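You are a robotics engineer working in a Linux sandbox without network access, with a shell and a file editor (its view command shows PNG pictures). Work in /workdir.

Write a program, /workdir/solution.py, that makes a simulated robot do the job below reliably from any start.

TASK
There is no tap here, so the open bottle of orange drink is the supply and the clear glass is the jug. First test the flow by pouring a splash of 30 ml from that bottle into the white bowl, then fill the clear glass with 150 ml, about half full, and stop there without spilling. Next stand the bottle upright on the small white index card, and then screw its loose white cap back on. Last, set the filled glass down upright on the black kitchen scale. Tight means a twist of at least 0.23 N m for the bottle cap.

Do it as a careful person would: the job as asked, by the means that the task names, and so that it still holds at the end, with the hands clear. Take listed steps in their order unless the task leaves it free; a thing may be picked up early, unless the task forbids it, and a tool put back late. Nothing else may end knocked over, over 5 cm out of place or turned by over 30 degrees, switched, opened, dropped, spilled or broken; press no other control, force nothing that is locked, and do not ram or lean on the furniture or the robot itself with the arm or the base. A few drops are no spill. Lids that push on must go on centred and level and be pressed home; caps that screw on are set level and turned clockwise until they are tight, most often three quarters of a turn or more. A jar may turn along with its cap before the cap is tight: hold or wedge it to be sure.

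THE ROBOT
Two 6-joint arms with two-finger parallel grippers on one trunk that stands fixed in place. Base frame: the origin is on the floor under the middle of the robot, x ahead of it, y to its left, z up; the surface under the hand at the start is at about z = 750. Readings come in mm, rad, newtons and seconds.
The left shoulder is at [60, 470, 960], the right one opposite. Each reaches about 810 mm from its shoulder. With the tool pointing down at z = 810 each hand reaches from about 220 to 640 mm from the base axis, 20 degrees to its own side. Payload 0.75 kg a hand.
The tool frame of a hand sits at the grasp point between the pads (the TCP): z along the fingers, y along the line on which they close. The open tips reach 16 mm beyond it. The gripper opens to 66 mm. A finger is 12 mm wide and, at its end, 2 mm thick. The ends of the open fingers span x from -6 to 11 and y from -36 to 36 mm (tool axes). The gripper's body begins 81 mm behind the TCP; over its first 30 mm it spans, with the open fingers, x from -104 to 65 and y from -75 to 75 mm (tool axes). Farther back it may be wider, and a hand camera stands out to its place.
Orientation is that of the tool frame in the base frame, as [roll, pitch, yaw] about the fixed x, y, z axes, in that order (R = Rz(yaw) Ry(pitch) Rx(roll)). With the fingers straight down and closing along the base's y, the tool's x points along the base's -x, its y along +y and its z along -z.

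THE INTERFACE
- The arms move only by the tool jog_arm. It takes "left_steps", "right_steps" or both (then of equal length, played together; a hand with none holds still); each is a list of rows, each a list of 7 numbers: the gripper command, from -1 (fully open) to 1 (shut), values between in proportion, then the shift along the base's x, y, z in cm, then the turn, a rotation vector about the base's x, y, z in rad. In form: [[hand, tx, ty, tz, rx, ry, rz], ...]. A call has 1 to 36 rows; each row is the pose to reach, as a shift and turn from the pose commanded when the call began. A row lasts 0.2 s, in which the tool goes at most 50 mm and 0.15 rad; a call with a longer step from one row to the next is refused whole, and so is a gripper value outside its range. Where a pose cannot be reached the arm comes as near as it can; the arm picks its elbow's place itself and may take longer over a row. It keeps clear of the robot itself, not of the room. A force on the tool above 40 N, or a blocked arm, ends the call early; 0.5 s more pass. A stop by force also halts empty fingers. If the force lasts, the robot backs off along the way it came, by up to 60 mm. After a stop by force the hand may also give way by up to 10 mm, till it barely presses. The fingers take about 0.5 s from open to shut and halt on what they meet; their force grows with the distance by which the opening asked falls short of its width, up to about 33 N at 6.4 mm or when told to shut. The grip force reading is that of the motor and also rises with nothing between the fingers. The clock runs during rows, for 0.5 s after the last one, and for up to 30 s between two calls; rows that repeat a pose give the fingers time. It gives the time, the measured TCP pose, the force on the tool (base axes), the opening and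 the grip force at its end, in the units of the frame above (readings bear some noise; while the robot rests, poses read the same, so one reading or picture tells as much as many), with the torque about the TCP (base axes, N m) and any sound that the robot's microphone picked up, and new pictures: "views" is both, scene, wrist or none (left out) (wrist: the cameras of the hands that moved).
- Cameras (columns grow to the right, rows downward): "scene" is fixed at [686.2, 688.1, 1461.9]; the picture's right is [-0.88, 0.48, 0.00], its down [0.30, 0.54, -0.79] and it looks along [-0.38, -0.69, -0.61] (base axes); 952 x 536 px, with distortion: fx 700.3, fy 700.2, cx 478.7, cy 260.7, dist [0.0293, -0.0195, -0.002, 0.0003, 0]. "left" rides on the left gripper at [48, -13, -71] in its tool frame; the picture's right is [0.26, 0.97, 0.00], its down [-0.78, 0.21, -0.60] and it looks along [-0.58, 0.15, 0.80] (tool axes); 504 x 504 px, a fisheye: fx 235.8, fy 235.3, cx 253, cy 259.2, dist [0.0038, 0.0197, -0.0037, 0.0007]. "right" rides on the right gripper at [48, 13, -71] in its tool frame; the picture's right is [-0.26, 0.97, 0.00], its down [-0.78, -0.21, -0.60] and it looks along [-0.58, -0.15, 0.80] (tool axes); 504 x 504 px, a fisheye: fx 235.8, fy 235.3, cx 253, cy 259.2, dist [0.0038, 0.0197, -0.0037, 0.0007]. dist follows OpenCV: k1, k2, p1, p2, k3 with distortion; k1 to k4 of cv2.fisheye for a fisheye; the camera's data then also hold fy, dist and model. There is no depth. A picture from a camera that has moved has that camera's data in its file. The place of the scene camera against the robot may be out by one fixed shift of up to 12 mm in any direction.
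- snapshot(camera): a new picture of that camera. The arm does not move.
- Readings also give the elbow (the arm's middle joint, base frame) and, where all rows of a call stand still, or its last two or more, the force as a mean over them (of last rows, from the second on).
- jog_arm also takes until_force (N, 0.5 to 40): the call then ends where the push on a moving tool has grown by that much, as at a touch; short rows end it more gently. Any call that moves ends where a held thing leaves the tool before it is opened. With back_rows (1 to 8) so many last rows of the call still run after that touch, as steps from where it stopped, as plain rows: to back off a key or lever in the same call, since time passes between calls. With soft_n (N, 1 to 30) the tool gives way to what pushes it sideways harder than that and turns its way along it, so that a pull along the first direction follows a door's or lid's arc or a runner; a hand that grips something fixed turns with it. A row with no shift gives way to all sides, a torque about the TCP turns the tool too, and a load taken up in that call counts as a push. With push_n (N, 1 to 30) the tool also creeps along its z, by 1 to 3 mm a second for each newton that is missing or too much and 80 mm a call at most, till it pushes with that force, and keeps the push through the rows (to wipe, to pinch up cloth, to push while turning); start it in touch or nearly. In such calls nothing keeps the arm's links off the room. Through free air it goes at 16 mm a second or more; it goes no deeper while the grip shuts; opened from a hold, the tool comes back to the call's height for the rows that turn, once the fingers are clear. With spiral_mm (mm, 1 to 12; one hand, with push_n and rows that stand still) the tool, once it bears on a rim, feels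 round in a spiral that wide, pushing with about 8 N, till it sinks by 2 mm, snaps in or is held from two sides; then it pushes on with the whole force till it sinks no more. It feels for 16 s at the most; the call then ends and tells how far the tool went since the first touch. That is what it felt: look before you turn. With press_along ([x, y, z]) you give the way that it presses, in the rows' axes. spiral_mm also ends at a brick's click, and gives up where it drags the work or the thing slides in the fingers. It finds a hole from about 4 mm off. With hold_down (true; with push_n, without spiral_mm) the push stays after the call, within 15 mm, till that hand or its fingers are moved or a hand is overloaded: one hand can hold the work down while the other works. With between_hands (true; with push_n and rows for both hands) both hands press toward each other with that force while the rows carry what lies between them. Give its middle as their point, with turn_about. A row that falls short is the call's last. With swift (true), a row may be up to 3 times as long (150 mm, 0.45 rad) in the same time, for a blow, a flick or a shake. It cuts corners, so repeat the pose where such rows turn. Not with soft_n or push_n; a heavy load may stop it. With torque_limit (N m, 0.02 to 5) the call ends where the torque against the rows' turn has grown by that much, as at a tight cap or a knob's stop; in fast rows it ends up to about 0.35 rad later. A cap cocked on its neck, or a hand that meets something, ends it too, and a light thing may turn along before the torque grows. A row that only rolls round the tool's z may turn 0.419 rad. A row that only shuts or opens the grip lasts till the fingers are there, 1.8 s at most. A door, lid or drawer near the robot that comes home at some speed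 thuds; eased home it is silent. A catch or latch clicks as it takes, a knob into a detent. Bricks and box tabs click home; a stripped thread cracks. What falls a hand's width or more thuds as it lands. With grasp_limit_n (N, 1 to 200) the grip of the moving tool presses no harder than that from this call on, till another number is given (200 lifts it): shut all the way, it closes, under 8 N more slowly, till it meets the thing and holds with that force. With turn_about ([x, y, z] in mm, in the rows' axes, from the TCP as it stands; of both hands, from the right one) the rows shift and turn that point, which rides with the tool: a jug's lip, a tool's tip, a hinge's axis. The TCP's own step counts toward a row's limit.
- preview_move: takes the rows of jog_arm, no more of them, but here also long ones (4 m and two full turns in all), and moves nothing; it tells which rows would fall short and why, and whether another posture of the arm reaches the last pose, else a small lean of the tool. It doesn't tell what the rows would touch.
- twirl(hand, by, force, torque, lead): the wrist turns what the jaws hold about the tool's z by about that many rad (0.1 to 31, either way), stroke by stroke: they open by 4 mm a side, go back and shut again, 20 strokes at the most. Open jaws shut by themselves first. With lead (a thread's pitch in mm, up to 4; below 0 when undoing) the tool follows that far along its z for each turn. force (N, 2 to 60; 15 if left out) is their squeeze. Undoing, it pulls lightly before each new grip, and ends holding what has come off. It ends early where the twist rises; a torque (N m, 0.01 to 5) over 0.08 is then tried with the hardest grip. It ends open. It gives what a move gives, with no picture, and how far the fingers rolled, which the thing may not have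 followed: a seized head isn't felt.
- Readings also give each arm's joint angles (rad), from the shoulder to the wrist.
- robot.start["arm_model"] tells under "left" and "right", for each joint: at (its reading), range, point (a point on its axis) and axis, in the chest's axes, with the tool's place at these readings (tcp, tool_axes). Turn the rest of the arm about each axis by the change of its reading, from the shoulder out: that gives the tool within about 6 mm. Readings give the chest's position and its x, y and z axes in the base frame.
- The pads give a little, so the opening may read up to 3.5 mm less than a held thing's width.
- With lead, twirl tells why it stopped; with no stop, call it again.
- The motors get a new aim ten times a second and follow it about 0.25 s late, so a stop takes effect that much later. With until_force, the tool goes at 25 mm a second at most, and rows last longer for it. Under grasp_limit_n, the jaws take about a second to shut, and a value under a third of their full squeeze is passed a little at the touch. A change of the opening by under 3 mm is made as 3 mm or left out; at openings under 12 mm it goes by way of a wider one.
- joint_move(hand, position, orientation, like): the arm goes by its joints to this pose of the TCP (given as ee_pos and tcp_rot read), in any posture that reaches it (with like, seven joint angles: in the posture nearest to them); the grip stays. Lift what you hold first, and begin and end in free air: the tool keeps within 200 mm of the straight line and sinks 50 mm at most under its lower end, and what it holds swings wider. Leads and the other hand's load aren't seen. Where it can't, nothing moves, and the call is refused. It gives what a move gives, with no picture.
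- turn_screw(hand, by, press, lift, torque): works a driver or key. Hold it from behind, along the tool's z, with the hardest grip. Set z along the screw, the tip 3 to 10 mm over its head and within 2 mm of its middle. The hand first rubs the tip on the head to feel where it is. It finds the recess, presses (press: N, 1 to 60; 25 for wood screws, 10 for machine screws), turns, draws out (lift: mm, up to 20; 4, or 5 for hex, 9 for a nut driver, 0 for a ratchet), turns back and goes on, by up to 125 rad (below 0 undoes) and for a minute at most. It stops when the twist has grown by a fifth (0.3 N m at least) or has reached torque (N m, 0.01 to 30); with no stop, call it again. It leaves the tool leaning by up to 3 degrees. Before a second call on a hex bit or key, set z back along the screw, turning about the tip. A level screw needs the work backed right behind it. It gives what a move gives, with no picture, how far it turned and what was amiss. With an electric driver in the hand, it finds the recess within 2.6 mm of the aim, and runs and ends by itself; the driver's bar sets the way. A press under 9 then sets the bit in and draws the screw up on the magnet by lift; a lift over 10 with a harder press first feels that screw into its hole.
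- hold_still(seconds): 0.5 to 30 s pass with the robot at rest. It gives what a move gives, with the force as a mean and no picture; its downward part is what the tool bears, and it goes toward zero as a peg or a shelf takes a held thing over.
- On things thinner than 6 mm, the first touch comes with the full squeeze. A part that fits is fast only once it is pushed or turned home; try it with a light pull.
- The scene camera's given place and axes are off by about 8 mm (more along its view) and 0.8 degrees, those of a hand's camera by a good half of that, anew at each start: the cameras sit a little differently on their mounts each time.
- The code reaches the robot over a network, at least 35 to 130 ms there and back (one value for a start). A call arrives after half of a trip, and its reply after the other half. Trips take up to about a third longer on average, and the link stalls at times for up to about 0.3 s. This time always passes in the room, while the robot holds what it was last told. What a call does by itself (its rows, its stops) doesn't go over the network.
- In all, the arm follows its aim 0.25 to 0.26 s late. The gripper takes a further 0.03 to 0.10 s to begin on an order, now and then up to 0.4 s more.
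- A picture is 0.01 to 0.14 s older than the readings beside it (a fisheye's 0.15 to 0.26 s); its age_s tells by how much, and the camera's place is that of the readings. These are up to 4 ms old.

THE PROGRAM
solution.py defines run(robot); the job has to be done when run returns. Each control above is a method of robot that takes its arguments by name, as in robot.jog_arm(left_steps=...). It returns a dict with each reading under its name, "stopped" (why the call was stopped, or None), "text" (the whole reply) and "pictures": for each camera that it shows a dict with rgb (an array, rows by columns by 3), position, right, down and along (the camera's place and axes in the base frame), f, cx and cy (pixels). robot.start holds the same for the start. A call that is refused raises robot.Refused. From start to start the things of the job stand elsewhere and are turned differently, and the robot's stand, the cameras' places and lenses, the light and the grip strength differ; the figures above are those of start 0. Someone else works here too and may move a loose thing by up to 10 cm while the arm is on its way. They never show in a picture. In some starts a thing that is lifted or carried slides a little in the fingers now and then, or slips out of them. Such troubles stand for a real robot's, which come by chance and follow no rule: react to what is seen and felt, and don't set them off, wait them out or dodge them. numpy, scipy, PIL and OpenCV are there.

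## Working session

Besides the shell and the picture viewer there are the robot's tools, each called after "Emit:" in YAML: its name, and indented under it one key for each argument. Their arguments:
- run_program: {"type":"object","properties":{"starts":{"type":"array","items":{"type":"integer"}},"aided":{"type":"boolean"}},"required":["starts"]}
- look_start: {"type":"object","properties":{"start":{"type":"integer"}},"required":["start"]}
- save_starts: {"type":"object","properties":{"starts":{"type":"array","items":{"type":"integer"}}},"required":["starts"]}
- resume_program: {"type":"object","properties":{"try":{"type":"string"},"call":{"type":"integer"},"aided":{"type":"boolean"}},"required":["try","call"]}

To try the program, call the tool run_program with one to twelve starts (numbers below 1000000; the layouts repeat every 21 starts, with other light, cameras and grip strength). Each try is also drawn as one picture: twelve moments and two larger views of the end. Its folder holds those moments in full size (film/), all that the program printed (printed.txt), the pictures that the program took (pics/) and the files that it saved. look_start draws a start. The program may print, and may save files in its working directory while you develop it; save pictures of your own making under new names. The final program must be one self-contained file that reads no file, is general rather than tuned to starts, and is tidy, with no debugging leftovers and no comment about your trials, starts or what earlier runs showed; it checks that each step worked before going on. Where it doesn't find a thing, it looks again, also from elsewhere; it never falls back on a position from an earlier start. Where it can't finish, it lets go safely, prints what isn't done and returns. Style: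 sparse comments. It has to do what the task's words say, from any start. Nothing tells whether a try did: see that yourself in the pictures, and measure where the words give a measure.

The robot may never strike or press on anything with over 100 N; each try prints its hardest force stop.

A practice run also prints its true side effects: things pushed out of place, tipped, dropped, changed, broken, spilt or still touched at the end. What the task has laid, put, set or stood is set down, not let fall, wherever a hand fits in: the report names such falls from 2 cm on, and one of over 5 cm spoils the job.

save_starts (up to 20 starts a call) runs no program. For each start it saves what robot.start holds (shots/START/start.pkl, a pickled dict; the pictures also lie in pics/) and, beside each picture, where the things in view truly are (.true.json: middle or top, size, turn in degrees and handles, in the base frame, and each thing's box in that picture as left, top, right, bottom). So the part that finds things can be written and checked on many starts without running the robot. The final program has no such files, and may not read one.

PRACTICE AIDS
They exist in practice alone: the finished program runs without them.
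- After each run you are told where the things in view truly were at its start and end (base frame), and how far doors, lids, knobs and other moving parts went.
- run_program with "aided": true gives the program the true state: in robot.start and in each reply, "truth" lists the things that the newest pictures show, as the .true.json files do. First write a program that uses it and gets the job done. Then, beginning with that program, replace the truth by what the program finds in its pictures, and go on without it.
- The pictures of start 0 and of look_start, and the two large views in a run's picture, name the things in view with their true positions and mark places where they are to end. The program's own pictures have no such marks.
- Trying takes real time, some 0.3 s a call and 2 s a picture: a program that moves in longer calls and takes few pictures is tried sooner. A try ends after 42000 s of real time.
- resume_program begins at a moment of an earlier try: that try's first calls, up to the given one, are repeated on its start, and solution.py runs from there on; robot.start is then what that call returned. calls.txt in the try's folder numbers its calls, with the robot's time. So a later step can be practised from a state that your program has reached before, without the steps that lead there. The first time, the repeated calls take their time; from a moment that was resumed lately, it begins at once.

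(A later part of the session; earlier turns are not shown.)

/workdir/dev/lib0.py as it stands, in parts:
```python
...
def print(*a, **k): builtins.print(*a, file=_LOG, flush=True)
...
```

```bash
cd /workdir; sed -n 308,345p src/d_job.py; cat src/c_pour.py
```

```text
            offset, R = self.side_on(arm, at(card, TABLE + 187))
            return offset + UP * 187, R

        def take(arm):
            self.take_bottle(arm)
            if span(seen_by_left, self.place['bottle']) < 40 and span(seen_by_left, self.place['card']) > 70:
                self.to_left = at(seen_by_left - self.place['bottle'], 0)

        self.survey([CARD, CAP], [arm, self.left])
        self.draw_card()
        self.card_up = self.approach(arm, CARD, over_card, [(70, 50)])[2]
        self.carry(arm, take, self.onto_card)
        self.mend_stand()

    def mend_stand(self):
        for _ in range(3):
            if self.on_card():
                return
            self.carry(self.right, self.take_bottle, self.onto_card)
        raise Trouble('the bottle does not stand on the card')

    def on_card(self):
        """Whether the bottle stands on the card. It hides much of it, so a poor fit counts only where the card is expected."""
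        view, card = self.eyes[self.right].look(), self.place['card']
        if not self.sight(self.right, self.bottle, 40, view):
            return False
        view.hide(self.place['bottle'], UP, *BOTTLE_RINGS)
        seen = view.polish(CARD, view.refine(CARD, card, self.yaw['card']), card, 30)
        if seen.score > 0.5:
            self.note(CARD, seen)
        else:
            self.sight(self.right, CARD, 130, view)
        along, across, _ = rot_z(-self.yaw['card']) @ (self.place['bottle'] - self.place['card'])
        return abs(along) < 40 and abs(across) < 17

    def onto_card(self):
        arm, hold, spot = self.right, self.hold, self.spot_on_card()
        way = [arm.p + (spot - arm.p) * u for u in np.linspace(0.3, 1, 8)]
class Spout:
    """The mouth of the bottle in the left hand, over a vessel. The bottle tilts to the hand's right, about the fingers' length.

    Offsets are (ahead, left, up) from over the vessel's middle.
    """

    READY, LAST = 1.15, 1.75
    BESIDE = (-25, 25, 0)
    LOOKOUTS = (-45, 60, 10), (-20, 60, 10), BESIDE, (-45, 130, 40), (25, 60, 40), (-45, -10, 40), (-105, 60, 40), (40, 120, 40)
    LAG, GLANCE = 0.9, 0.17

    def __init__(self, hold, shape, place):
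        self.hold, self.arm, self.shape = hold, hold.arm, shape
        self.place, self.up, self.yaw = place, UP, 0.0
        self.over = (-12, 14, -12) if shape is BOWL else (14, 10, 0)
        self.face()

    @property
    def tilt(self):
        return float(np.arccos(self.arm.R @ self.hold.axis @ self.up))

    def pose(self, tilt, offset):
        """The hand's pose, high enough for the bottle's foot to clear everything."""
        hold, level = self.hold, tool(self.yaw, 0.06, np.pi)
        R = tilt_to(self.up) @ rot(heading(self.yaw) * tilt) @ tilt_to(level @ hold.axis).T @ level
        rise = max(92 + 232 * np.cos(tilt) + 35.5 * np.sin(tilt), 150)
        mouth = self.place + rot_z(self.yaw) @ offset + (rise - self.shape.height) * UP
        return mouth - R @ (hold.point + 17 * hold.axis), R

    def room(self, offset):
        """How much room the bottle's foot, the hand's body and the wrist have to the robot's stand and in the arm's reach."""
        p, R = self.pose(self.READY, offset)
        foot, body = p + R @ (self.hold.point - 187 * self.hold.axis), p + R @ [-104, 0, -96]
        reach = self.arm.reach(p, R)
        return min(foot[0] - 225, span(body, self.arm.shoulder) - 135, reach - 165, Arm.EASY_REACH - reach)

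    def face(self):
        def room(yaw):
            self.yaw = yaw
            return min(self.room(self.BESIDE), self.room(self.over), 30)

        self.yaw = max(self.arm.bearing(self.place) + np.arange(0.4, 1.3, 0.05), key=room)

    def checked(self, stopped):
        if stopped:
            raise Trouble(f'the left arm was stopped: {stopped}')

    def sweep(self, tilt, offset, step=0.06):
        start = self.tilt
        path = [start + (tilt - start) * u for u in ease(int(abs(tilt - start) / step) + 1)]
        self.checked(self.arm.follow([self.arm.inverse(*self.pose(angle, offset)) for angle in path]))

    def roll(self, *angles):
        """Tilt by the last joint alone, a row for each angle."""
        self.checked(self.arm.send([self.arm.aim + [0, 0, 0, 0, 0, self.arm.side * angle] for angle in angles]))

    def check_grip(self, view):
        """The tilted bottle's weight can lever its neck round between the pads."""
        hold, R = self.hold, self.arm.R
        seen = view.held(BOTTLE, hold.place, R @ hold.axis, 0.08)
        if seen.score > 0.5 and (seen.up @ R[:, 1] < -0.14 or (seen.place - self.arm.p) @ R[:, 0] < -12.5):
            raise Slid('the bottle has turned in the fingers')

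    def locate(self, radius):
        """Much of the vessel is hidden, so a poor fit counts only where the vessel is expected."""
        view = self.hold.eye.look()
        self.check_grip(view)
        seen = self.hold.hidden(view, *BOTTLE_RINGS).find(self.shape, self.place, radius)
        if not seen or seen.score < (0.44 if span(seen.level, self.place) < 35 else 0.55):
            return False
        self.place, self.up = seen.level, seen.up
        return True

    def lookouts(self):
        return [offset for offset in self.LOOKOUTS if offset is self.BESIDE or self.room(offset) > 0]

    def hover(self):
        """Come to the side of the vessel with the bottle upright, which is easiest on the grip."""
        self.arm.line(*self.pose(0, self.lookouts()[0]), step=22, turn=0.06, within=8)

    def search(self, count=None):
        """Tilt the bottle out of the camera's way and look for the vessel, from so many places at most."""
        if self.tilt < 0.5:
            self.hover()
            self.sweep(self.READY, self.lookouts()[0])
        for offset in self.lookouts()[:count]:
            self.arm.line(*self.pose(self.READY, offset), step=16, within=8)
            if self.locate(130):
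                self.face()
                return True
        return False

    def aim(self):
        """Bring the mouth over the vessel; gives whether the vessel is still there."""
        for _ in range(4):
            self.arm.line(*self.pose(self.READY, self.BESIDE), step=14, turn=0.03, within=3)
            if not self.locate(25):
                return False
            if span(self.pose(self.READY, self.BESIDE)[0], self.arm.p) < 6:
                break
        self.arm.line(*self.pose(self.READY, self.over), step=10, turn=0.03, within=2.5)
        return True

    def pour(self, gauge):
        """Pour until the gauge shows its target. Gives what it shows."""
        self.sweep(gauge.START, self.over, 0.035)
        amount = gauge()
        for attempt in range(4):
            if amount > gauge.TARGET - gauge.SLACK or self.tilt > self.LAST - 0.15:
                break
            if attempt:
                self.roll(0.05, 0.085, 0.1)
            self.run_to(gauge)
            self.roll(-0.06, -0.095, -0.11, -0.11, -0.11, -0.11)
            amount = (gauge() + gauge()) / 2
        return amount

    def run_to(self, gauge):
        """Tilt on while the flow is too weak, and end when what is under way will make up the target."""
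        history, clock, glances = [], self.arm.bot.state['t'], 0
        for _ in range(400):
            clock, glances = clock + self.GLANCE, glances + 1
            history.append((clock, gauge()))
            recent = np.array([entry for entry in history if entry[0] > clock - gauge.MEMORY])
            if len(recent) < 2:
                continue
            flow, amount = np.polyfit(recent[:, 0] - clock, recent[:, 1], 1)
            missing = gauge.TARGET - amount
            if missing < np.clip(flow, 0, 20) * self.LAG or self.tilt > self.LAST:
                return
            if glances >= 2 and flow < np.clip(missing / 4, 2.5, gauge.FLOW):
                self.roll(gauge.STEP if missing > 60 else 0.011)
                clock, glances = self.arm.bot.state['t'], 0

    def straighten(self):
        """Turn the bottle upright again, even if it slides meanwhile."""
        if self.arm.opening > 25 and self.tilt > 0.3:
            width, self.arm.held_width = self.arm.held_width, 25.0
            mouth = self.hold.place + 17 * self.arm.R @ self.hold.axis
            self.sweep(0, rot_z(-self.yaw) @ at(mouth - self.place, self.over[2]))
            self.arm.held_width = width


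class BowlGauge:
    """The deeper the pool in the white bowl, the less blue comes back from its floor. Gives ml."""

    TARGET, SLACK, FLOW = 30, 6, 2.5
    START, STEP, MEMORY = 1.345, 0.011, 1.25
    FLOOR = np.vstack([circle(radius, -60, 3 * radius, None, 0).points for radius in range(3, 32, 2)])
    WALL = np.vstack([circle(radius, z, 120, None, 0).points for radius, z in ((68, -12), (65, -21), (62, -29))])

    def __init__(self):
        self.spout, self.dry = None, None

    def ready(self, spout):
        self.spout = spout
        return spout.locate(25)

    def colours(self, view, points):
        pixels = view.standing(self.spout.place, self.spout.up, points)
        pixels = pixels[view.sample(view.clear, pixels) > 0]
        red, blue = (view.sample(view.rgb[..., channel], pixels) + 2 for channel in (0, 2))
        if len(red) < 40:
            raise Trouble('the inside of the bowl cannot be seen')
        return red, np.log(red / blue)

    def __call__(self):
        hold = self.spout.hold
        view = hold.hidden(hold.eye.look(), *BOTTLE_RINGS)
        (wall_red, wall), (floor_red, floor) = self.colours(view, self.WALL), self.colours(view, self.FLOOR)
        lit = 0.45 * min(np.percentile(wall_red, 80), floor_red.max())
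        tint = floor[floor_red > lit].mean() - np.median(wall[wall_red > lit])
        self.dry = tint if self.dry is None else min(self.dry, tint)
        return 61 * (tint - self.dry)


class GlassGauge:
    """The right camera looks at the glass from the side, to see the drink's height between floor and rim. Gives ml."""

    TARGET, SLACK, FLOW = 150, 8, 20
    START, STEP, MEMORY = 1.385, 0.023, 2.4
    DEPTHS = np.arange(12, 72, 0.25)
    WALL = np.array([[-36 * heading(angle) - UP * depth for angle in np.linspace(-0.8, 0.8, 17)] for depth in DEPTHS])
    SHIFTS = np.stack(np.meshgrid(np.arange(-21, 22, 3), np.arange(-24, 25, 4), np.arange(-25, 16)), -1).reshape(-1, 3)
    LEAST = 40

    def __init__(self, eye):
        self.eye, self.wet = eye, False
        self.up = self.expected = self.facing = self.seen = None

    def face(self, place, up):
        view = self.eye.look()
        self.up, self.expected = up, view.tcp + tilt_to(up) @ (place - view.tcp)
        self.facing = rot_z(np.arctan2(*(self.expected - view.centre)[1::-1]))
        self.seen = self.fit(view)

    def fit_as(self, shape, view):
        frame, match = tilt_to(self.up) @ self.facing, 1.0
        places = self.expected + self.SHIFTS @ frame.T
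        for edge in shape.outline(0):
            pixels, inward = view.trace(places[:, None] + edge.points[::2] @ frame.T, edge.tangents[::2] @ frame.T)
            match = match * (np.clip(view.across(edge, pixels, inward, 2.2), 0, 1).mean(1) + 0.1)
        return view.held(shape, places[np.argmax(match)], self.up, 0.02)

    def fit(self, view):
        return max((self.fit_as(shape, view) for shape in (DRY_GLASS, WET_GLASS)[:1 + self.wet]), key=lambda seen: seen.score)

    def ready(self, _):
        before, self.seen = self.seen, self.fit(self.eye.look())
        return self.seen.score > 0.6 * before.score and span(self.seen.place, before.place) < 30

    def __call__(self):
        view = self.eye.look()
        pixels = view.project(self.seen.place + self.WALL @ (tilt_to(self.seen.up) @ self.facing).T)
        red, green = (view.sample(view.rgb[..., channel], pixels) + 4 for channel in (0, 1))
        redness = np.median((red - green) / (red + green), 1)
        clear, full = np.median(redness[:60]), redness.max()
        if full - clear < 0.22:
            return self.LEAST
        self.wet = True
        return max(150 + 3.85 * (39 - self.DEPTHS[np.argmax(redness > (clear + full) / 2)]), self.LEAST)
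```

```bash
cd /workdir; cat src/b_vision.py
```

```text
Edge = namedtuple('Edge', 'points tangents layer contrast width')
Shape = namedtuple('Shape', 'name outline size height yaws')
Seen = namedtuple('Seen', 'place up yaw score level')


def circle(radius, z, count, layer, contrast, width=0.0):
    """With a width, a line that is brighter than both sides; without, an area that is brighter than what is round it.

    A negative contrast means darker.
    """
    a = np.pi * (2 * np.arange(count) + 1) / count
    points = np.c_[radius * np.cos(a), radius * np.sin(a), 0 * a + z]
    return Edge(points, np.c_[-np.sin(a), np.cos(a), 0 * a], layer, contrast, width)


def strokes(ends, count, layer, contrast):
    """Straight edges, each given by its two ends, with the area on their left."""
    u = (np.arange(count)[:, None] + 0.5) / count
    ends = np.array(ends, float)
    points = [a + (b - a) * u for a, b in ends]
    tangents = [(b - a) / np.linalg.norm(b - a) + 0 * u for a, b in ends]
    return Edge(np.vstack(points), np.vstack(tangents), layer, contrast, 0.0)


def rectangle(x, y, corner, count, layer, contrast):
    a, b = x - corner, y - corner
    ends = [[(x, -b, 0), (x, b, 0)], [(a, y, 0), (-a, y, 0)], [(-x, b, 0), (-x, -b, 0)], [(-a, -y, 0), (a, -y, 0)]]
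    return strokes(ends, count, layer, contrast)


def flanks(radius, low, high, away, count, layer, contrast):
    """The two sides of an upright cylinder, seen from so far along -x."""
    x = -radius * min(radius / away, 0.9)
    y = np.sqrt(radius ** 2 - x ** 2)
    return strokes([[(x, -y, low), (x, -y, high)], [(x, y, high), (x, y, low)]], count, layer, contrast)


def bottle_outline(away):
    """The pale ring on the neck, the label's upper edge, its sides, its orange band and the drink near the foot."""
    return [circle(19.4, 0, 40, 'white', 0.08, 4.0), circle(35, -49.5, 28, 'any', 0.13),
            flanks(35, -78, -54, away, 4, 'any', 0.13), flanks(35, -99, -87, away, 4, 'drink', 0.12),
            flanks(35, -175, -150, away, 5, 'drink', 0.12)]


def glass_from_side(z, layer, contrast, width):
    """The rim, and the line of the floor or the drink's lower edge."""
    floor = strokes([[(-33.5, 27, z), (-33.5, -27, z)]], 30, layer, contrast)._replace(width=width)
    return GLASS._replace(outline=lambda away: [circle(37.5, 0, 56, 'bright', -0.08, 1.0), floor])


BOTTLE = Shape('bottle', bottle_outline, 18, 187, None)
CAPPED = BOTTLE._replace(outline=lambda away: [circle(20.0, 21.5, 36, 'any', 0.13), *bottle_outline(away)[1:]])
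BOTTLE_RINGS = (22, 0), (36, -44), (36, -187)
NECK = Shape('neck', lambda away: bottle_outline(away)[:1], 20, 187, [0])
CAP = Shape('cap', lambda away: [circle(20.0, 0, 36, 'white', 0.18)], 20, 15, [0])
BOWL = Shape('bowl', lambda away: [circle(74.5, 0, 48, 'white', 0.2)], 75, 68, [0])
GLASS = Shape('glass', lambda away: [circle(37.5, 0, 56, 'bright', -0.08, 2.0)], 30, 92, [0])
DRY_GLASS = glass_from_side(-78, 'bright', -0.08, 1.0)
WET_GLASS = glass_from_side(-75, 'drink', 0.12, 0.0)
CARD = Shape('card', lambda away: [rectangle(63.5, 38, 4, 10, 'white', 0.2)], 55, 2, np.arange(20) * np.pi / 20)
SCALE = Shape('scale', lambda away: [rectangle(85, 110, 22, 12, 'bright', -0.2)], 100, 18, np.arange(20) * np.pi / 20)


class View:
    """One picture of a hand's camera."""

    def __init__(self, picture, centre, axes, tcp=None, hidden=()):
        self.lens, self.centre, self.axes, self.tcp = picture, centre, axes, tcp
        self.rgb = cv2.GaussianBlur(picture['rgb'].astype(np.float32), (0, 0), 0.6)
        red, green, blue = cv2.split(self.rgb)
        self.layers = {'white': self.rgb.min(2) + 8, 'bright': self.rgb.max(2) + 8, 'pale': (blue + 8) / (red + 8),
                       'drink': 0.25 + np.clip((red - green) / (red + green + 16), 0.1, 0.6)}
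        rows, columns = red.shape
        self.clear = np.zeros((rows, columns), np.uint8)
        cv2.circle(self.clear, (columns // 2, rows // 2), int(0.495 * columns), 1, -1)
        self.clear[[0, -1]] = self.clear[:, [0, -1]] = 0
        for corners in hidden:
            cv2.fillPoly(self.clear, [self.project(corners).round().astype(np.int32)], 0)
        self.clear = cv2.erode(self.clear, np.ones((5, 5), np.uint8))

    def hide(self, place, up, *rings):
        """Leave out what lies behind a round thing, given by the radii and heights of its rings."""
        points = np.vstack([circle(radius, z, 24, None, 0).points for radius, z in rings]) @ tilt_to(up).T + place
        cv2.fillPoly(self.clear, [cv2.convexHull(self.project(points).round().astype(np.int32))], 0)
        return self

    def project(self, points):
        x, y, z = np.moveaxis((points - self.centre) @ self.axes, -1, 0)
        radius = np.hypot(x, y) + 1e-9
        angle = np.arctan2(radius, z)
        scale = angle * np.polyval([*self.lens['dist'][::-1], 1], np.minimum(angle, 1.4) ** 2) / radius
        return np.stack([self.lens['cx'] + self.lens['f'] * scale * x, self.lens['cy'] + self.lens['fy'] * scale * y], -1)

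    def standing(self, place, up, points):
        """The pixels of points on a thing at this levelled place."""
        return self.project(self.tcp + (place + points - self.tcp) @ tilt_to(up).T)

    def sample(self, layer, pixels):
        flat = pixels.reshape(-1, 2)
        values = map_coordinates(layer, [flat[:, 1], flat[:, 0]], order=int(layer.dtype != np.uint8), mode='nearest')
        return values.reshape(pixels.shape[:-1])

    def whiteness(self, place, radius):
        return np.median(self.sample(self.layers['white'], self.project(place + circle(radius, 0, 36, None, 0).points)))

    def trace(self, points, tangents):
        """Pixels of an outline's points, and the directions to its area."""
        pixels = self.project(points)
        along = self.project(points + 0.5 * tangents) - pixels
        return pixels, along[..., ::-1] * [1, -1] / np.linalg.norm(along, axis=-1, keepdims=True)

    def gap(self, edge, distance):
        return 1.3 + 0.62 * edge.width * self.lens['f'] / distance

    def response(self, edge, gap, read):
        """1 where the picture shows this edge with its usual contrast; read(layer, k) reads k pixels inward."""
        def contrast(a, b):
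            return (a - b) / (a + b) / edge.contrast

        if edge.layer == 'any':
            layers = self.layers['bright'], self.layers['pale']
            value = np.hypot(*(contrast(read(layer, gap), read(layer, -gap)) for layer in layers))
            return np.minimum(value, value ** 0.3)
        layer = self.layers[edge.layer]
        inside, outside = read(layer, gap), read(layer, -gap)
        if not edge.width:
            return contrast(inside, outside)
        middle = sum(read(layer, k * (gap - 1.3)) for k in (-0.7, -0.25, 0.25, 0.7)) / 4
        sides = np.stack([contrast(middle, inside), contrast(middle, outside)])
        return 0.75 * sides.min(0) + 0.25 * sides.max(0)

    def across(self, edge, pixels, inward, gap):
        return self.response(edge, gap, lambda layer, k: self.sample(layer, pixels + k * inward))

    def candidates(self, shape, near, radius):
        """The likeliest places and turns of a thing that stands on the table; the first two lie close to near."""
        near = at(near, TABLE + shape.height)
        distance = np.linalg.norm(near - self.centre)
        step = max(0.13 * shape.size, 2.2 * distance / self.lens['f'])
        sight = (near - self.centre) / distance
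        frame = tilt_to(sight)
        across, depths = np.arange(-radius - 25, radius + 25, step), np.arange(-radius - 25, radius + 25, 0.07 * distance)
        places = near + np.stack(np.meshgrid(across, across, depths), -1).reshape(-1, 3) @ frame.T
        slack = 20 + 0.06 * np.hypot(*(places - self.centre).T[:2])
        places = places[np.abs(places[:, 2] - near[2]) < slack]
        places = places[np.hypot(*(places - near).T[:2]) < radius + 0.04 * distance]
        places = places[np.linalg.norm(places - self.centre, axis=1) > 0.5 * distance]
        if not len(places):
            return []
        facing = np.arctan2(*(places - self.centre).T[1::-1])
        edges = shape.outline(span(near, self.centre))[:2 if distance < 220 else None]
        maps = [self.edge_maps(edge, distance, int(round(0.6 * step * self.lens['f'] / distance))) for edge in edges]
        best, turns = np.zeros(len(places)), np.zeros(len(places))
        for yaw in [facing] if shape.yaws is None else [np.full(1, yaw) for yaw in shape.yaws]:
            spin, total, seen = Rotation.from_euler('z', yaw).as_matrix().transpose(0, 2, 1), 0.0, 0.0
            for edge, stack in zip(edges, maps):
                pixels, inward = self.trace(places[:, None] + edge.points[::2] @ spin, edge.tangents[::2] @ spin)
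                u, v = np.moveaxis(np.clip(pixels.round().astype(int), 0, np.array(self.clear.shape[::-1]) - 1), -1, 0)
                sector = np.round(np.arctan2(inward[..., 1], inward[..., 0]) * len(stack) / (2 * np.pi)).astype(int)
                total = total + (stack[sector % len(stack), v, u] * self.clear[v, u]).sum(1)
                seen = seen + (0.4 + 0.6 * self.clear[v, u]).sum(1)
            turns = np.where(total / seen > best, yaw, turns)
            best = np.maximum(best, total / seen)
        found, pixels = [], self.project(places)
        for within in [35] * 2 + [np.inf] * 6:
            i = int(np.argmax(best * (np.hypot(*(places - near).T[:2]) < within)))
            if best[i] > 0.2:
                found.append((places[i], turns[i]))
            best[np.linalg.norm(pixels - pixels[i], axis=1) < 0.22 * shape.size * self.lens['f'] / distance] = 0
        return found

    def edge_maps(self, edge, distance, slack):
        gap, kernel, maps = self.gap(edge, distance) + 0.4, np.ones((2 * slack + 1, 2 * slack + 1), np.uint8), []
        for angle in np.arange(16) * np.pi / 8:
            def read(layer, k):
                return cv2.warpAffine(layer, np.c_[np.eye(2), -k * heading(angle)[:2]], layer.shape[::-1],
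                                      borderMode=cv2.BORDER_REPLICATE)

            maps.append(cv2.dilate(np.clip(self.response(edge, gap, read), 0, 1), kernel))
        return np.array(maps)

    def settle(self, edges, posed, start, spread, ranges):
        """Fit the numbers that place some edges; posed(numbers, points) gives the points in the base frame."""
        numbers, spread = np.array(start, float), np.array(spread, float)
        points = np.vstack([edge.points for edge in edges])
        for reach in ranges:
            offsets = np.arange(-reach, reach + 0.01, 0.25)
            targets, normals, strength, visible = [], [], [], []
            for edge in edges:
                here = posed(numbers, edge.points)
                pixels, inward = self.trace(here, posed(numbers, edge.points + edge.tangents) - here)
                gap = self.gap(edge, np.linalg.norm(here - self.centre, axis=1))[:, None, None]
                value = self.across(edge, pixels[:, None] + offsets[:, None] * inward[:, None], inward[:, None], gap)
                pick = np.argmax(value * (1 - 0.3 * (offsets / reach) ** 2), 1)
                targets.append(pixels + offsets[pick, None] * inward)
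                normals.append(inward)
                strength.append(np.clip(value[np.arange(len(pick)), pick], 0, 1))
                visible.append(self.sample(self.clear, pixels))
            targets, normals, strength, visible = map(np.concatenate, (targets, normals, strength, visible))

            def misses(trial):
                return ((self.project(posed(trial, points)) - targets) * normals).sum(1)

            for _ in range(4):
                miss = misses(numbers)
                weight = strength * visible / 0.9 / np.sqrt(1 + (miss / (0.25 * reach + 0.3)) ** 2)
                slopes = np.array([(misses(numbers + 1e-4 * row) - miss) * 1e4 for row in np.diag(spread)]).T
                matrix = np.vstack([slopes * weight[:, None], np.eye(len(spread))])
                numbers -= spread * np.linalg.lstsq(matrix, np.r_[miss * weight, numbers / spread], rcond=None)[0]
        support = strength * visible * (np.abs(misses(numbers)) < 0.8 * ranges[-1])
        return numbers, float(support.sum() / (0.25 + 0.75 * visible).sum())

    def refine(self, shape, place, yaw):
        """Fit a standing thing, allowing for the camera being tilted against its readings."""
        def posed(numbers, points):
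            spot = at(place[:2] + numbers[:2], TABLE + shape.height + numbers[2])
            turn = np.arctan2(*(spot - self.centre)[1::-1]) if shape.yaws is None else yaw + numbers[5]
            return self.centre + (points @ rot_z(turn).T + spot - self.centre) @ rot([*numbers[3:5], 0]).T

        size = shape.size * self.lens['f'] / np.linalg.norm(place - self.centre)
        ranges = [round(max(k * size, least)) for k, least in ((0.16, 4), (0.1, 3), (0.05, 2), (0.03, 2))]
        start = [0, 0, place[2] - TABLE - shape.height, 0, 0, 0]
        free = shape.yaws is not None and len(shape.yaws) > 1
        edges = shape.outline(span(place, self.centre))
        numbers, score = self.settle(edges, posed, start, [300, 300, 8, 0.045, 0.045, 1 if free else 1e-3], ranges)
        found, tilt = posed(numbers, np.zeros((1, 3)))[0], rot([*numbers[3:5], 0])
        distance = np.linalg.norm(found - self.centre)
        odd = (numbers[2] / (18 + 0.04 * distance)) ** 4 + (np.hypot(*numbers[3:5]) / 0.2) ** 4
        odd += (np.linalg.norm(found - place) / (0.4 * distance)) ** 4
        if shape.name == 'cap' and distance > 170:
            inside = np.vstack([k * edges[0].points for k in (0.2, 0.45, 0.7)])
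            top = self.sample(self.layers['white'], self.project(posed(numbers, inside)))
            odd += (top.std() / top.mean() / 0.2) ** 4
        return Seen(found, tilt[:, 2], yaw + numbers[5], score / (1 + odd), self.tcp + tilt.T @ (found - self.tcp))

    def find(self, shape, near, radius):
        fits = [self.refine(shape, *candidate) for candidate in self.candidates(shape, near, radius)]
        best = max(fits, key=lambda fit: fit.score + 0.08 * (span(fit.level, near) < 35), default=None)
        return best and self.polish(shape, best, near, radius + 40)

    def polish(self, shape, best, near, radius):
        for shift in np.vstack([np.eye(3), -np.eye(3)]) * 0.25 * shape.size:
            fit = self.refine(shape, best.place + shift, best.yaw)
            if fit.score > best.score + 0.02 and span(fit.place, near) < radius:
                best = fit
        return best

    def held(self, shape, place, up, lean, rise=8.0):
        """Fit a thing near the hand that is about at this place, give or take rise, and leans from up by about lean."""
        ahead = place - self.centre - up * ((place - self.centre) @ up)
        away = np.linalg.norm(ahead)
        frame = np.stack([ahead / away, np.cross(up, ahead / away), up], 1)

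        def posed(numbers, points):
            return place + numbers[:3] + points @ (frame @ rot([*numbers[3:], 0])).T

        fits = [self.settle(shape.outline(away), posed, [*shift, 0, 0], [8, 8, rise, lean, lean], [9, 6, 4, 3, 2])
                for shift in np.vstack([np.zeros(3), 5 * frame.T, -5 * frame.T, -10 * up, -15 * up])]
        numbers, score = max(fits, key=lambda fit: fit[1])
        return Seen(place + numbers[:3], frame @ rot([*numbers[3:], 0])[:, 2], 0.0, score, place + numbers[:3])


class Eye:
    """A hand's camera. It finds its true place on the hand from the outline of the fingers."""

    def __init__(self, arm):
        self.arm = arm
        picture = arm.bot.state['pictures'][arm.name]
        self.place = arm.R.T @ (np.array(picture['position']) - arm.p)
        self.axes = arm.R.T @ np.array([picture['right'], picture['down'], picture['along']], float).T
        self.given = self.place, self.axes
        self.backlit = [picture['rgb']]

    def finger(self, side, top, inner):
        """The corners of a fingertip, and points so far back along its two outer edges."""
        y = self.arm.opening / 2
        upper, lower = np.array([11, side * (y + 1.25), 16]), np.array([1, side * y, 16])
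        return (upper + np.outer(top, [0.193, 0.457 * side, -1]), lower + np.outer(inner, [-0.364, 0.1 * side, -1]))

    def calibrate(self, picture):
        self.backlit.append(picture['rgb'])
        view, ends = View({**picture, 'rgb': np.max(self.backlit, 0)}, *self.given), []
        for side in (-1, 1):
            top, inner = self.finger(side, [2, 24], [36, 2, 0])
            ends += [pair[::-side] for pair in (inner[:2], inner[2] + [[2, 0, 0], [8, 0, 0]], top)]
        edge = strokes(ends, 10, 'bright', -0.25)
        grid = np.arange(-15, 15.1, 1.5)
        shifts = np.stack(np.meshgrid(grid, grid, grid[::2]), -1).reshape(-1, 3)
        pixels, inward = view.trace(edge.points[::2] - shifts[:, None], edge.tangents[::2])
        shift = shifts[np.argmax(np.clip(view.across(edge, pixels, inward, 2.5), 0, 2).mean(1))]
        numbers, score = view.settle([edge], lambda k, points: view.centre + (points - k[:3] - view.centre) @ rot(k[3:]),
                                     [*shift, 0, 0, 0], [6, 6, 6, 0.005, 0.005, 0.005], [5, 3, 2])
        if score > 0.7:
            self.place, self.axes = view.centre + numbers[:3], rot(numbers[3:]) @ view.axes

    def view(self, picture):
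        arm = self.arm
        if len(self.backlit) < 4 and arm.opening > 64:
            self.calibrate(picture)
        p, R, hidden = arm.p, arm.R, []
        for side in (-1, 1):
            top, inner = self.finger(side, np.linspace(80, 0, 9), np.linspace(0, 95, 9))
            hidden.append(p + np.vstack([top, inner, [-10, 150 * side, -80]]) @ R.T)
        return View(picture, p + R @ self.place, R @ self.axes, p, hidden)

    def look(self):
        return self.view(self.arm.bot.call('snapshot', camera=self.arm.name)['pictures'][self.arm.name])


class Hold:
    """How a round thing sits in a hand: the middle of its top ring and its axis, in the tool's frame."""

    def __init__(self, eye, shape, place, up):
        arm = self.arm = eye.arm
        self.eye, self.shape, self.origin = eye, shape, (arm.p, arm.R)
        self.point, self.axis = arm.R.T @ (place - arm.p), arm.R.T @ up
        self.seen = self.inspect()
        self.first, self.up = self.point, arm.R @ self.axis

    @property
    def place(self):
        return self.arm.p + self.arm.R @ self.point

    @property
    def slide(self):
        return float((self.first - self.point) @ self.axis)

    def inspect(self, view=None):
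        arm, lean = self.arm, 0.08 if self.shape.name == 'bottle' else 0.03
        seen = (view or self.eye.look()).held(self.shape, self.place, arm.R @ self.axis, lean)
        if seen.score > 0.42:
            axis = arm.R.T @ seen.up
            axis[1] *= self.shape is GLASS or self.shape.name == 'bottle' and abs(axis[1]) > 0.07
            self.point, self.axis = arm.R.T @ (seen.place - arm.p), axis / np.linalg.norm(axis)
        return seen.score > 0.42

    def hidden(self, view, *rings):
        """This picture without the held thing, whose shape is given as for View.hide."""
        return view.hide(self.place, self.arm.R @ self.axis, *rings)

    def upright(self, R, up=None):
        """The orientation near this one in which the thing is as upright as it stood, or along up."""
        up = rot_z(rotvec(R @ self.origin[1].T)[2]) @ self.up if up is None else up
        return Rotation.align_vectors([up], [R @ self.axis])[0].as_matrix() @ R
```

```bash
cd /workdir; cat src/a_arm.py
```

```text
"""Pour 30 ml into the bowl and 150 ml into the glass, cap the bottle on the card, set the glass on the scale.

Lengths are in mm and angles in rad, in the base frame, unless a name says otherwise.
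"""
import re
from collections import namedtuple
from contextlib import suppress

import cv2
import numpy as np
from scipy.ndimage import map_coordinates
from scipy.spatial.transform import Rotation

TABLE = 750.0
UP = np.array([0.0, 0.0, 1.0])


class Trouble(Exception):
    """A step did not work and could not be mended."""


class Lost(Trouble):
    """A held thing has left the fingers."""


class Slid(Trouble):
    """A held thing has slid so far that it has to be gripped anew."""


def rot(vector):
    return Rotation.from_rotvec(np.array(vector, float)).as_matrix()


def rotvec(matrix):
    return Rotation.from_matrix(matrix).as_rotvec()


def rot_y(angle):
    return rot([0, angle, 0])


def rot_z(angle):
    return rot([0, 0, angle])


def tilt_to(up):
    return Rotation.align_vectors([up], [UP])[0].as_matrix()


def heading(angle):
    return np.array([np.cos(angle), np.sin(angle), 0.0])


def at(xy, z):
    return np.array([xy[0], xy[1], z], float)


def span(a, b):
    return float(np.hypot(a[0] - b[0], a[1] - b[1]))


def tool(yaw, pitch, roll=0.0):
    """Fingers along yaw, pitched below the horizontal; the camera is below at roll 0 and on top at roll pi."""
    z = heading(yaw) * np.cos(pitch) - UP * np.sin(pitch)
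    y = heading(yaw + np.pi / 2)
    return np.stack([np.cross(y, z), y, z], 1) @ rot_z(roll)


def ease(count):
    u = np.arange(1, count + 1) / count
    return 0.6 * u + 0.4 * u * u * (3 - 2 * u)


class Arm:
    """Moves one arm along joint paths, commanding ahead of each joint's sag and friction."""

    UPPER, KINK, FORE, HAND = np.hypot(60, 300), np.arctan2(60, 300), 300.0, 199.7
    LOW = np.array([-3.0, -1.8, 0.3, -3.0, 0.06, -2.9])
    HIGH = np.array([3.0, 1.215, 3.05, 3.0, 2.17, 2.9])
    STIFFNESS = np.array([145e3, 220e3])
    EASY_REACH = 545.0
    CLEAR = TABLE + 235
    PARKED = np.array([0.1, 0.1, 1.3, 0.0, 1.7, 0.0])
    BALLS = np.array([[x, 0, -96] for x in (-84, -50, 0, 45)] + [[48, 0, -87], [0, 0, -150], [0, 0, -200]]
                     + [[3, s * y, z] for y, z in ((30, -96), (56, -96), (44, -50), (38, -22), (34, 4)) for s in (-1, 1)])
    RADII = np.array([22.0] * 13 + [15.0] * 2 + [9.0] * 2)

    def __init__(self, bot, name):
        self.bot, self.name = bot, name
        self.side = 1.0 if name == 'right' else -1.0
        start = bot.state
        self.shoulder = np.array(start['chest position']) + start['arm_model'][name]['point'][1]
        self.sag = np.array([0.0, 0.025, 0.006, 0.0, 0.003, 0.0])
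        self.friction = np.array([0.003, 0.021, 0.008, 0.003, 0.006, 0.003])
        self.aim, self.aim_known = self.q, False
        self.grip = -1.0
        self.load = 0.0
        self.held_width = None

    def read(self, what):
        return np.array(self.bot.state[f'{self.name}_{what}'], float)

    @property
    def q(self):
        return np.delete(self.read('joint angles'), 2)

    @property
    def p(self):
        return self.forward(self.q)[0]

    @property
    def R(self):
        return self.forward(self.q)[1]

    @property
    def opening(self):
        return float(self.read('grip_width'))

    def forward(self, q):
        base = rot_z(self.side * q[0])
        fore = base @ rot_y(q[1] + q[2])
        elbow = self.shoulder + base @ rot_y(q[1]) @ [60, 0, 300]
        R = fore @ rot_z(self.side * q[3]) @ rot_y(q[4]) @ rot_z(self.side * q[5])
        return elbow + fore[:, 2] * self.FORE + R[:, 2] * self.HAND, R, elbow

    def inverse(self, p, R):
        w = p - R[:, 2] * self.HAND - self.shoulder
        cos = np.clip((w @ w - self.UPPER ** 2 - self.FORE ** 2) / (2 * self.UPPER * self.FORE), -1, 1)
        bend = np.arccos(cos)
        lift = np.arctan2(np.hypot(w[0], w[1]), w[2]) - np.arctan2(self.FORE * np.sin(bend), self.UPPER + self.FORE * cos)
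        return self.with_wrist([self.side * np.arctan2(w[1], w[0]), lift - self.KINK, bend + self.KINK], R)

    def with_wrist(self, q, R):
        M = (rot_z(self.side * q[0]) @ rot_y(q[1] + q[2])).T @ R
        wrist = [self.side * np.arctan2(M[1, 2], M[0, 2]), np.arccos(np.clip(M[2, 2], -1, 1)),
                 self.side * np.arctan2(M[2, 1], -M[2, 0])]
        return np.r_[q[:3], wrist]

    def bearing(self, p):
        return float(np.arctan2(p[1] - self.shoulder[1], p[0] - self.shoulder[0]))

    def reach(self, p, R):
        return float(np.linalg.norm(p - R[:, 2] * self.HAND - self.shoulder))

    def can(self, p, R, reach=EASY_REACH):
        q, spare = self.inverse(p, R), np.array([0, 0, 0, 0.15, 0.12, 0.15])
        return self.reach(p, R) <= reach and bool(np.all(q > self.LOW + spare) and np.all(q < self.HIGH - spare))

    def lowest(self, p, R):
        return ((p + self.BALLS @ R.T)[:, 2] - self.RADII).min()

    def room(self, p, R, place, radius, top):
        """The gap between the hand and an upright cylinder."""
        balls = p + self.BALLS @ R.T
        aside = np.hypot(balls[:, 0] - place[0], balls[:, 1] - place[1]) - radius
        return float((np.hypot(np.maximum(aside, 0), np.maximum(balls[:, 2] - top, 0)) - self.RADII).min())

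    def room_to(self, p, R, other_p, other_R):
        """The gap between the two hands in these poses."""
        mine, theirs = p + self.BALLS @ R.T, other_p + self.BALLS @ other_R.T
        return float((np.linalg.norm(mine[:, None] - theirs, axis=2) - self.RADII[:, None] - self.RADII).min())

    def yielding(self, q, force):
        """How far the joints give way to a downward force on the tool."""
        p, _, elbow = self.forward(q)
        levers = np.array([span(p, self.shoulder), span(p, self.shoulder) - span(elbow, self.shoulder)])
        return np.r_[0, force * levers / self.STIFFNESS, 0, 0, 0]

    def take_over(self):
        """Make the commanded pose a known one, as it is not at the start or after a stop of either arm."""
        self.aim = self.q - self.sag
        aim = self.aim - self.yielding(self.q, self.load)
        p, R, _ = self.forward(aim)
        with suppress(Trouble):
            self.bot.call('joint_move', hand=self.name, position=p.tolist(),
                          orientation=Rotation.from_matrix(R).as_euler('xyz').tolist(), like=self.read('joint angles').tolist())
            self.aim, self.aim_known = aim, True

    def send(self, aims):
        """Command these joint angles, a row each; gives the reason for a stop, or None."""
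        rows, last = [], self.aim
        for aim in aims:
            (a, A, _), (b, B, _) = self.forward(last), self.forward(aim)
            count = int(max(np.linalg.norm(b - a) / 46, np.linalg.norm(rotvec(B @ A.T)) / 0.135)) + 1
            rows += [last + (aim - last) * (i + 1) / count for i in range(count)]
            last = aim
        for first in range(0, len(rows), 36):
            p0, R0, _ = self.forward(self.aim)
            poses = [self.forward(q) for q in rows[first:first + 36]]
            steps = [[self.grip, *((p - p0) / 10).tolist(), *rotvec(R @ R0.T).tolist()] for p, R, _ in poses]
            reply = self.bot.call('jog_arm', **{f'{self.name}_steps': steps})
            stopped = reply['stopped']
            short = reply.get(f'{self.name} hand out of reach, approached as far as the arm can') or ''
            done = int(re.findall(r'row (\d+)', short)[-1]) if 'would meet' in short else len(steps)
            self.aim = rows[first + done - 1]
            for arm in (self.bot.left, self.bot.right) if stopped else ():
                arm.aim, arm.aim_known = arm.q - arm.sag, False
            for arm in (self.bot.left, self.bot.right):
                arm.check_hold(stopped or '')
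            if stopped or done < len(steps):
                return stopped or short
        return None

    def check_hold(self, stopped):
        if self.held_width is None:
            return
        if f'({self.name} hand): the held thing left' in stopped or self.opening < self.held_width - 10:
            self.held_width, self.load = None, 0.0
            raise Lost(f'the {self.name} hand lost what it held')
        if self.opening < self.held_width - 1.8:
            self.held_width = self.opening
            raise Slid(f'what the {self.name} hand holds has slid')

    def follow(self, path, press=0.0, learn=True, lean=0, rest=1):
        """Follow joint angles. press: newtons downward; lean: the way that shoulder and elbow both push."""
        if not self.aim_known:
            self.take_over()
        start, way = self.q, np.zeros(6)
        passed, aims = start.copy(), []
        for q in path:
            moved = np.abs(q - passed) > 0.0012
            way[moved], passed[moved] = np.sign(q - passed)[moved], q[moved]
            if lean:
                way[1:3] = lean
            if press:
                way[1], way[2] = 1, way[2] or 1
            aim = q - self.sag - self.yielding(q, self.load - press) + way * self.friction
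            aims.append(np.where(way == 0, self.aim, aim))
        stopped = self.send(aims + aims[-1:] * rest)
        if learn and self.aim_known and not stopped and not press:
            error = self.q - path[-1]
            valid = (way != 0) & ((np.abs(self.q - start) > 0.001) | (error * way < 0)) & (np.abs(error) < 0.04)
            self.sag += 0.55 * error * valid
            self.friction = np.maximum(self.friction - 0.25 * error * way * valid, 0.001)
        return stopped

    def straight(self, p, R, step, turn=0.08, about=np.zeros(3)):
        """The joint angles along which a point of the tool goes straight; step and turn are per row of 0.2 s."""
        p0, R0, _ = self.forward(self.q)
        w = rotvec(R @ R0.T)
        a, b = p0 + R0 @ about, p + R @ about
        path = []
        for u in ease(int(max(np.linalg.norm(b - a) / step, np.linalg.norm(w) / turn)) + 1):
            Ru = rot(w * u) @ R0
            path.append(self.inverse(a + (b - a) * u - Ru @ about, Ru))
        if np.any(path[-1] < self.LOW) or np.any(path[-1] > self.HIGH):
            raise Trouble(f'the {self.name} hand cannot reach {np.round(p).tolist()}')
        return path

    def line(self, p, R=None, step=25.0, turn=0.08, within=4.0):
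        """A straight move through free air."""
        R = self.R if R is None else R
        for attempt in range(4):
            stopped = self.follow(self.straight(p, R, step, turn))
            if stopped:
                if attempt >= 2:
                    raise Trouble(f'the {self.name} arm was stopped: {stopped}')
                step, turn = step / 2, turn / 2
            elif np.linalg.norm(self.p - p) < within and np.linalg.norm(rotvec(R @ self.R.T)) < 0.01 * within:
                return
        if np.linalg.norm(self.p - p) > 15:
            raise Trouble(f'the {self.name} arm did not arrive')

    def raised(self, q):
        """These joint angles, with the shoulder turned up until the hand is above everything on the table."""
        q, R = np.array(q, float), self.forward(q)[1]
        for _ in range(4):
            p = self.forward(q)[0]
            missing = self.CLEAR - self.lowest(p, R)
            if missing > 0.5:
                q = self.with_wrist(q - [0, missing / span(p - R[:, 2] * self.HAND, self.shoulder), 0, 0, 0, 0], R)
        return q

    def swing(self, q, step=0.11, shape=np.array, lean=0):
        """A move by the joints; shape may alter the angles along the way."""
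        for _ in range(3):
            start = self.q
            path = [shape(start + (q - start) * u) for u in ease(int(np.abs(q - start).max() / step) + 1)]
            stopped = self.follow(path, lean=lean)
            if not stopped:
                return
            step /= 2
        raise Trouble(f'the {self.name} arm was stopped: {stopped}')

    def lifted(self, q):
        """Like raised, but the wrist keeps its angles."""
        p, R, _ = self.forward(q)
        missing = max(self.CLEAR - self.lowest(p, R), 0)
        return q - [0, missing / max(span(p, self.shoulder), 150), 0, 0, 0, 0]

    def travel(self, q):
        """Up, over everything and down to these joint angles, with nothing in the hand that could spill."""
        up, over = self.raised(self.q), self.raised(q)
        if np.abs(up - self.q).max() > 0.005:
            self.swing(up, 0.06, lean=-1)
        self.draw_in(self.EASY_REACH)
        self.swing(over, shape=self.lifted)
        if np.abs(over - q).max() > 0.005:
            self.swing(q, 0.05)

    def park(self):
        self.travel(self.PARKED)

    def stretch(self, p, R):
        """Near full stretch, shoulder and elbow turning against each other read as a large force: go up and over."""
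        def level(q):
            return self.with_wrist(q, R)

        for _ in range(2):
            start, goal = self.q, self.inverse(p, R)
            goal = level(np.minimum(goal, self.HIGH))
            shoulder, elbow = (goal - start)[1:3]
            if shoulder * elbow < 0 and abs(elbow) > 0.02:
                over = level([goal[0], min(start[1], goal[1]), min(start[2], goal[2])])
                self.swing(over, 0.05, level, lean=-1)
                if self.q[1] - over[1] > 0.07:
                    raise Trouble(f'the {self.name} arm does not rise')
                shoulder = 1
            self.swing(goal, 0.04, level, lean=np.sign(shoulder))
            if np.linalg.norm(self.p - self.forward(goal)[0]) < 4:
                return

    def draw_in(self, reach, height=None):
        p, R = at(self.p, height or self.p[2]), self.R
        if self.reach(p, R) > reach + 10:
            wrist = p - R[:, 2] * self.HAND - self.shoulder
            self.stretch(p - at(wrist, 0) * (1 - np.sqrt(reach ** 2 - wrist[2] ** 2) / np.hypot(*wrist[:2])), R)
        elif height:
            self.line(p, step=18)

    def burden(self, q):
        """The shoulder's work, as a distance. Beyond about 590 it can hold the load but not raise it."""
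        p, R, _ = self.forward(q)
        return (p - R[:, 2] * (self.HAND - 98) - self.shoulder) @ heading(self.side * q[0]) + 39 * (self.load - 4.4)

    def pick_up(self, rise):
        """Lift straight up or, far out, by the elbow, which is strong enough at any distance."""
        R, top, path = self.R, self.p[2] + rise, [self.q]
        if self.burden(self.q) < 560:
            return self.line(at(self.p, top), step=6, within=6)
        for row in range(1, 30):
            if self.forward(path[-1])[0][2] < top:
                path.append(self.with_wrist(path[-1] - [0, 0, min(0.005 * row, 0.02), 0, 0, 0], R))
        self.follow(path, learn=False, lean=-1)

    def folded(self, turn, bearing):
        """The joint angles with the hand turned outward by so much and the TCP on this bearing."""
        q = self.with_wrist(self.q, rot_z(-self.side * turn) @ self.R)
        return q + [self.side * (bearing - self.bearing(self.forward(q)[0])), 0, 0, 0, 0, 0]

    def hoist(self, height, room):
        """Raise a load that hangs clear of the table, folding the hand in where the shoulder needs that.

        room(p) tells how free a place on the way is.
        """
        for limit in (572, 545, 520):
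            start = self.bearing(self.p)
            turn = next((turn for turn in np.arange(0, 1.6, 0.1) if self.burden(self.folded(turn, start)) < limit), 1.6)
            if turn:
                ways = [[self.folded(turn * u, start + aside * u) for u in ease(int(turn / 0.07) + 1)]
                        for aside in sorted(np.arange(-0.3, 0.31, 0.05), key=abs)]
                self.follow(max(ways, key=lambda way: sum(room(self.forward(q)[0]) for q in way)), learn=False, lean=-1)
            q, R = self.q, self.R
            trial = [self.with_wrist(q - [0, rise, 0, 0, 0, 0], R) for rise in (0.01, 0.025, 0.04, 0.05)]
            self.follow(trial, learn=False, lean=-1)
            if q[1] - self.q[1] > 0.028:
                self.draw_in(505, height)
                return
        raise Trouble(f'the {self.name} arm cannot raise the load')

    def lower(self, floor, step=4.0):
        """Go down until something bears the hand, at most to this height; gives whether it did."""
        p, R = self.p, self.R
        for z in np.arange(p[2] - step, floor - step, -step):
            stopped = self.follow([self.inverse(at(p, z), R)], learn=False, lean=1)
            if stopped or self.p[2] - z > 7:
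                self.relax()
                return True
        return False

    def relax(self):
        """Stay here, pressing no more than the hand's load does."""
        self.send([self.q - self.sag] * 2)

    def set_opening(self, width):
        self.grip = float(np.clip(1 - width / 33, -1, 1))
        self.send([self.aim] * 4)
        return self.opening

    def release(self, width=66.0):
        self.held_width, self.load = None, 0.0
        self.set_opening(width)


class Bot:
    """The robot's newest readings and its two arms."""

    def __init__(self, robot):
        self.robot = robot
        self.state = dict(robot.start)
        self.left, self.right = Arm(self, 'left'), Arm(self, 'right')

    def call(self, control, **arguments):
        try:
            reply = getattr(self.robot, control)(**arguments)
        except self.robot.Refused as refusal:
            raise Trouble(f'{control} was refused: {refusal}') from refusal
        self.state.update(reply)
        return reply
```

```bash
cd /workdir; ls runs | tail -30; ls runs/*029* | head -40; cat dev/t28.py; cat dev/u0.py
```

```text
026_start5
027_start57
027_start58
027_start59
027_start60
027_start61
027_start62
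027_start64
027_start66
027_start67
027_start69
027_start72
027_start73
028_start0
028_start12
028_start19
028_start2
028_start20
029_start105
029_start106
029_start107
029_start108
029_start109
029_start110
029_start111
029_start112
029_start113
029_start114
029_start115
029_start116
runs/029_start105:
calls.txt
film
film.png
pics
printed.txt
solution.py

runs/029_start106:
calls.txt
film
film.png
pics
printed.txt
solution.py

runs/029_start107:
calls.txt
film
film.png
pics
printed.txt
solution.py

runs/029_start108:
calls.txt
film
film.png
pics
printed.txt
solution.py

runs/029_start109:
calls.txt
film
film.png
pics
printed.txt
solution.py

exec(open('/workdir/dev/off.py').read())
ims=[]
for run in sorted(glob.glob('/workdir/runs/'+sys.argv[1]),key=lambda s:int(s.split('start')[-1])):
    run=run.split('/')[-1]
    for e,eye,v,b in views(run):
        if e['tag'].startswith('WEIGH'):
            t=e['truth'][NAMES['scale']]; S=np.array(t['centre'],float); S[2]=768; yaw=np.radians(t['yaw'])
            s=v.find(SCALE,S,40); P=s.place if s else S; T=tilt_to(s.up) if s else np.eye(3)
            u,w=np.meshgrid(np.arange(-75,75,0.6),np.arange(-30,-125,-0.6))
            pts=P+np.stack([u,w,0*u],-1)@(T@rot_z(yaw)).T
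            uv=v.project(pts).astype(np.float32); im=cv2.remap(v.lens['rgb'][:,:,::-1],uv[...,0],uv[...,1],cv2.INTER_CUBIC)
            cv2.putText(im,f"{run.split('start')[-1]} {e['tag'][5:]} #{e['i']}",(3,14),0,.5,(0,255,255),1); ims.append(im)
sheet(ims,6,'/workdir/view/w2.png')
exec(open('/workdir/dev/off.py').read())
import os
MOUNT={'left':(np.array([48,-13,-71.]),np.array([[.26,.97,0],[-.78,.21,-.6],[-.58,.15,.8]]).T),'right':(np.array([48,13,-71.]),np.array([[-.26,.97,0],[-.78,-.21,-.6],[-.58,-.15,.8]]).T)}
def pics(run): return sorted(glob.glob(f'/workdir/runs/{run}/pics/*.json'),key=lambda p:int(os.path.basename(p).split('_')[0]))
def uview(p,opening=66):
    d=json.load(open(p)); d['rgb']=cv2.imread(p[:-4]+'png')[:,:,::-1].copy(); h=p.split('_')[-1][:-5]
    A=np.array([d['right'],d['down'],d['along']]).T; c=np.array(d['position']); m,M=MOUNT[h]
    R=Rotation.from_matrix(A@np.linalg.inv(M)).as_matrix(); tcp=c-R@m
    e=Eye.__new__(Eye); e.arm=type('A',(),dict(opening=opening))(); hidden=[]
    for side in (-1,1):
        top,inner=e.finger(side,np.linspace(80,0,9),np.linspace(0,95,9)); hidden.append(tcp+np.vstack([top,inner,[-10,150*side,-80]])@R.T)
    v=View(d,c,A,tcp,hidden); v.R=R; v.name=os.path.basename(p)[:-5]; return v
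```

```bash
cd /workdir; ls runs/029_start105/film; python3 -c "
import cv2,glob
for p in sorted(glob.glob('runs/029_start105/film/*.png')): print(p, cv2.imread(p).shape)
print(cv2.imread('runs/029_start105/film.png').shape)
"; ls runs/029_start105/pics | tail; cat runs/029_start105/printed.txt; tail -5 runs/029_start105/calls.txt | cut -c1-200; cat dev/e13.py | head -20
```

```text
00_0s.png
01_40s.png
02_64s.png
03_104s.png
04_130s.png
05_182s.png
06_229s.png
07_323s.png
08_404s.png
09_564s.png
10_661s.png
11_766s.png
runs/029_start105/film/00_0s.png (400, 640, 3)
runs/029_start105/film/01_40s.png (400, 640, 3)
runs/029_start105/film/02_64s.png (400, 640, 3)
runs/029_start105/film/03_104s.png (400, 640, 3)
runs/029_start105/film/04_130s.png (400, 640, 3)
runs/029_start105/film/05_182s.png (400, 640, 3)
runs/029_start105/film/06_229s.png (400, 640, 3)
runs/029_start105/film/07_323s.png (400, 640, 3)
runs/029_start105/film/08_404s.png (400, 640, 3)
runs/029_start105/film/09_564s.png (400, 640, 3)
runs/029_start105/film/10_661s.png (400, 640, 3)
runs/029_start105/film/11_766s.png (400, 640, 3)
(1000, 1280, 3)
518_left.json
518_left.png
522_left.json
522_left.png
525_left.json
525_left.png
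531_left.json
531_left.png
544_left.json
544_left.png
The bowl holds about 33 ml.
The glass holds about 154 ml.
Done.
492 754.3 s jog_arm
493 754.4 s snapshot
494 756.4 s jog_arm
495 764.2 s jog_arm
496 766.0 s jog_arm
def sub(f,a,b):
    p='/workdir/src/'+f; s=open(p).read(); assert s.count(a)==1,(f,a,s.count(a)); open(p,'w').write(s.replace(a,b))
sub('b_vision.py','''GLASS_FROM_SIDE = GLASS._replace(outline=lambda away: [
    circle(37.5, 0, 56, 'bright', -0.08, 1.0), strokes([[(-33.5, 27, -78), (-33.5, -27, -78)]], 30, 'bright', -0.08)._replace(width=1.0)])
''','''DRY_GLASS = glass_from_side(-78, 'bright', -0.08, 1.0)
WET_GLASS = glass_from_side(-75, 'drink', 0.12, 0.0)
''')
sub('b_vision.py','''BOTTLE = Shape(''','''def glass_from_side(z, layer, contrast, width):
    """The rim, and the line of the floor or the drink's lower edge."""
    floor = strokes([[(-33.5, 27, z), (-33.5, -27, z)]], 30, layer, contrast)._replace(width=width)
    return GLASS._replace(outline=lambda away: [circle(37.5, 0, 56, 'bright', -0.08, 1.0), floor])


BOTTLE = Shape(''')
sub('b_vision.py','''@ view.axes
        return score
''','''@ view.axes
''')
sub('b_vision.py','''    def view(self, *rings):
        """A new picture without the held thing, whose shape is given as for View.hide."""
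```

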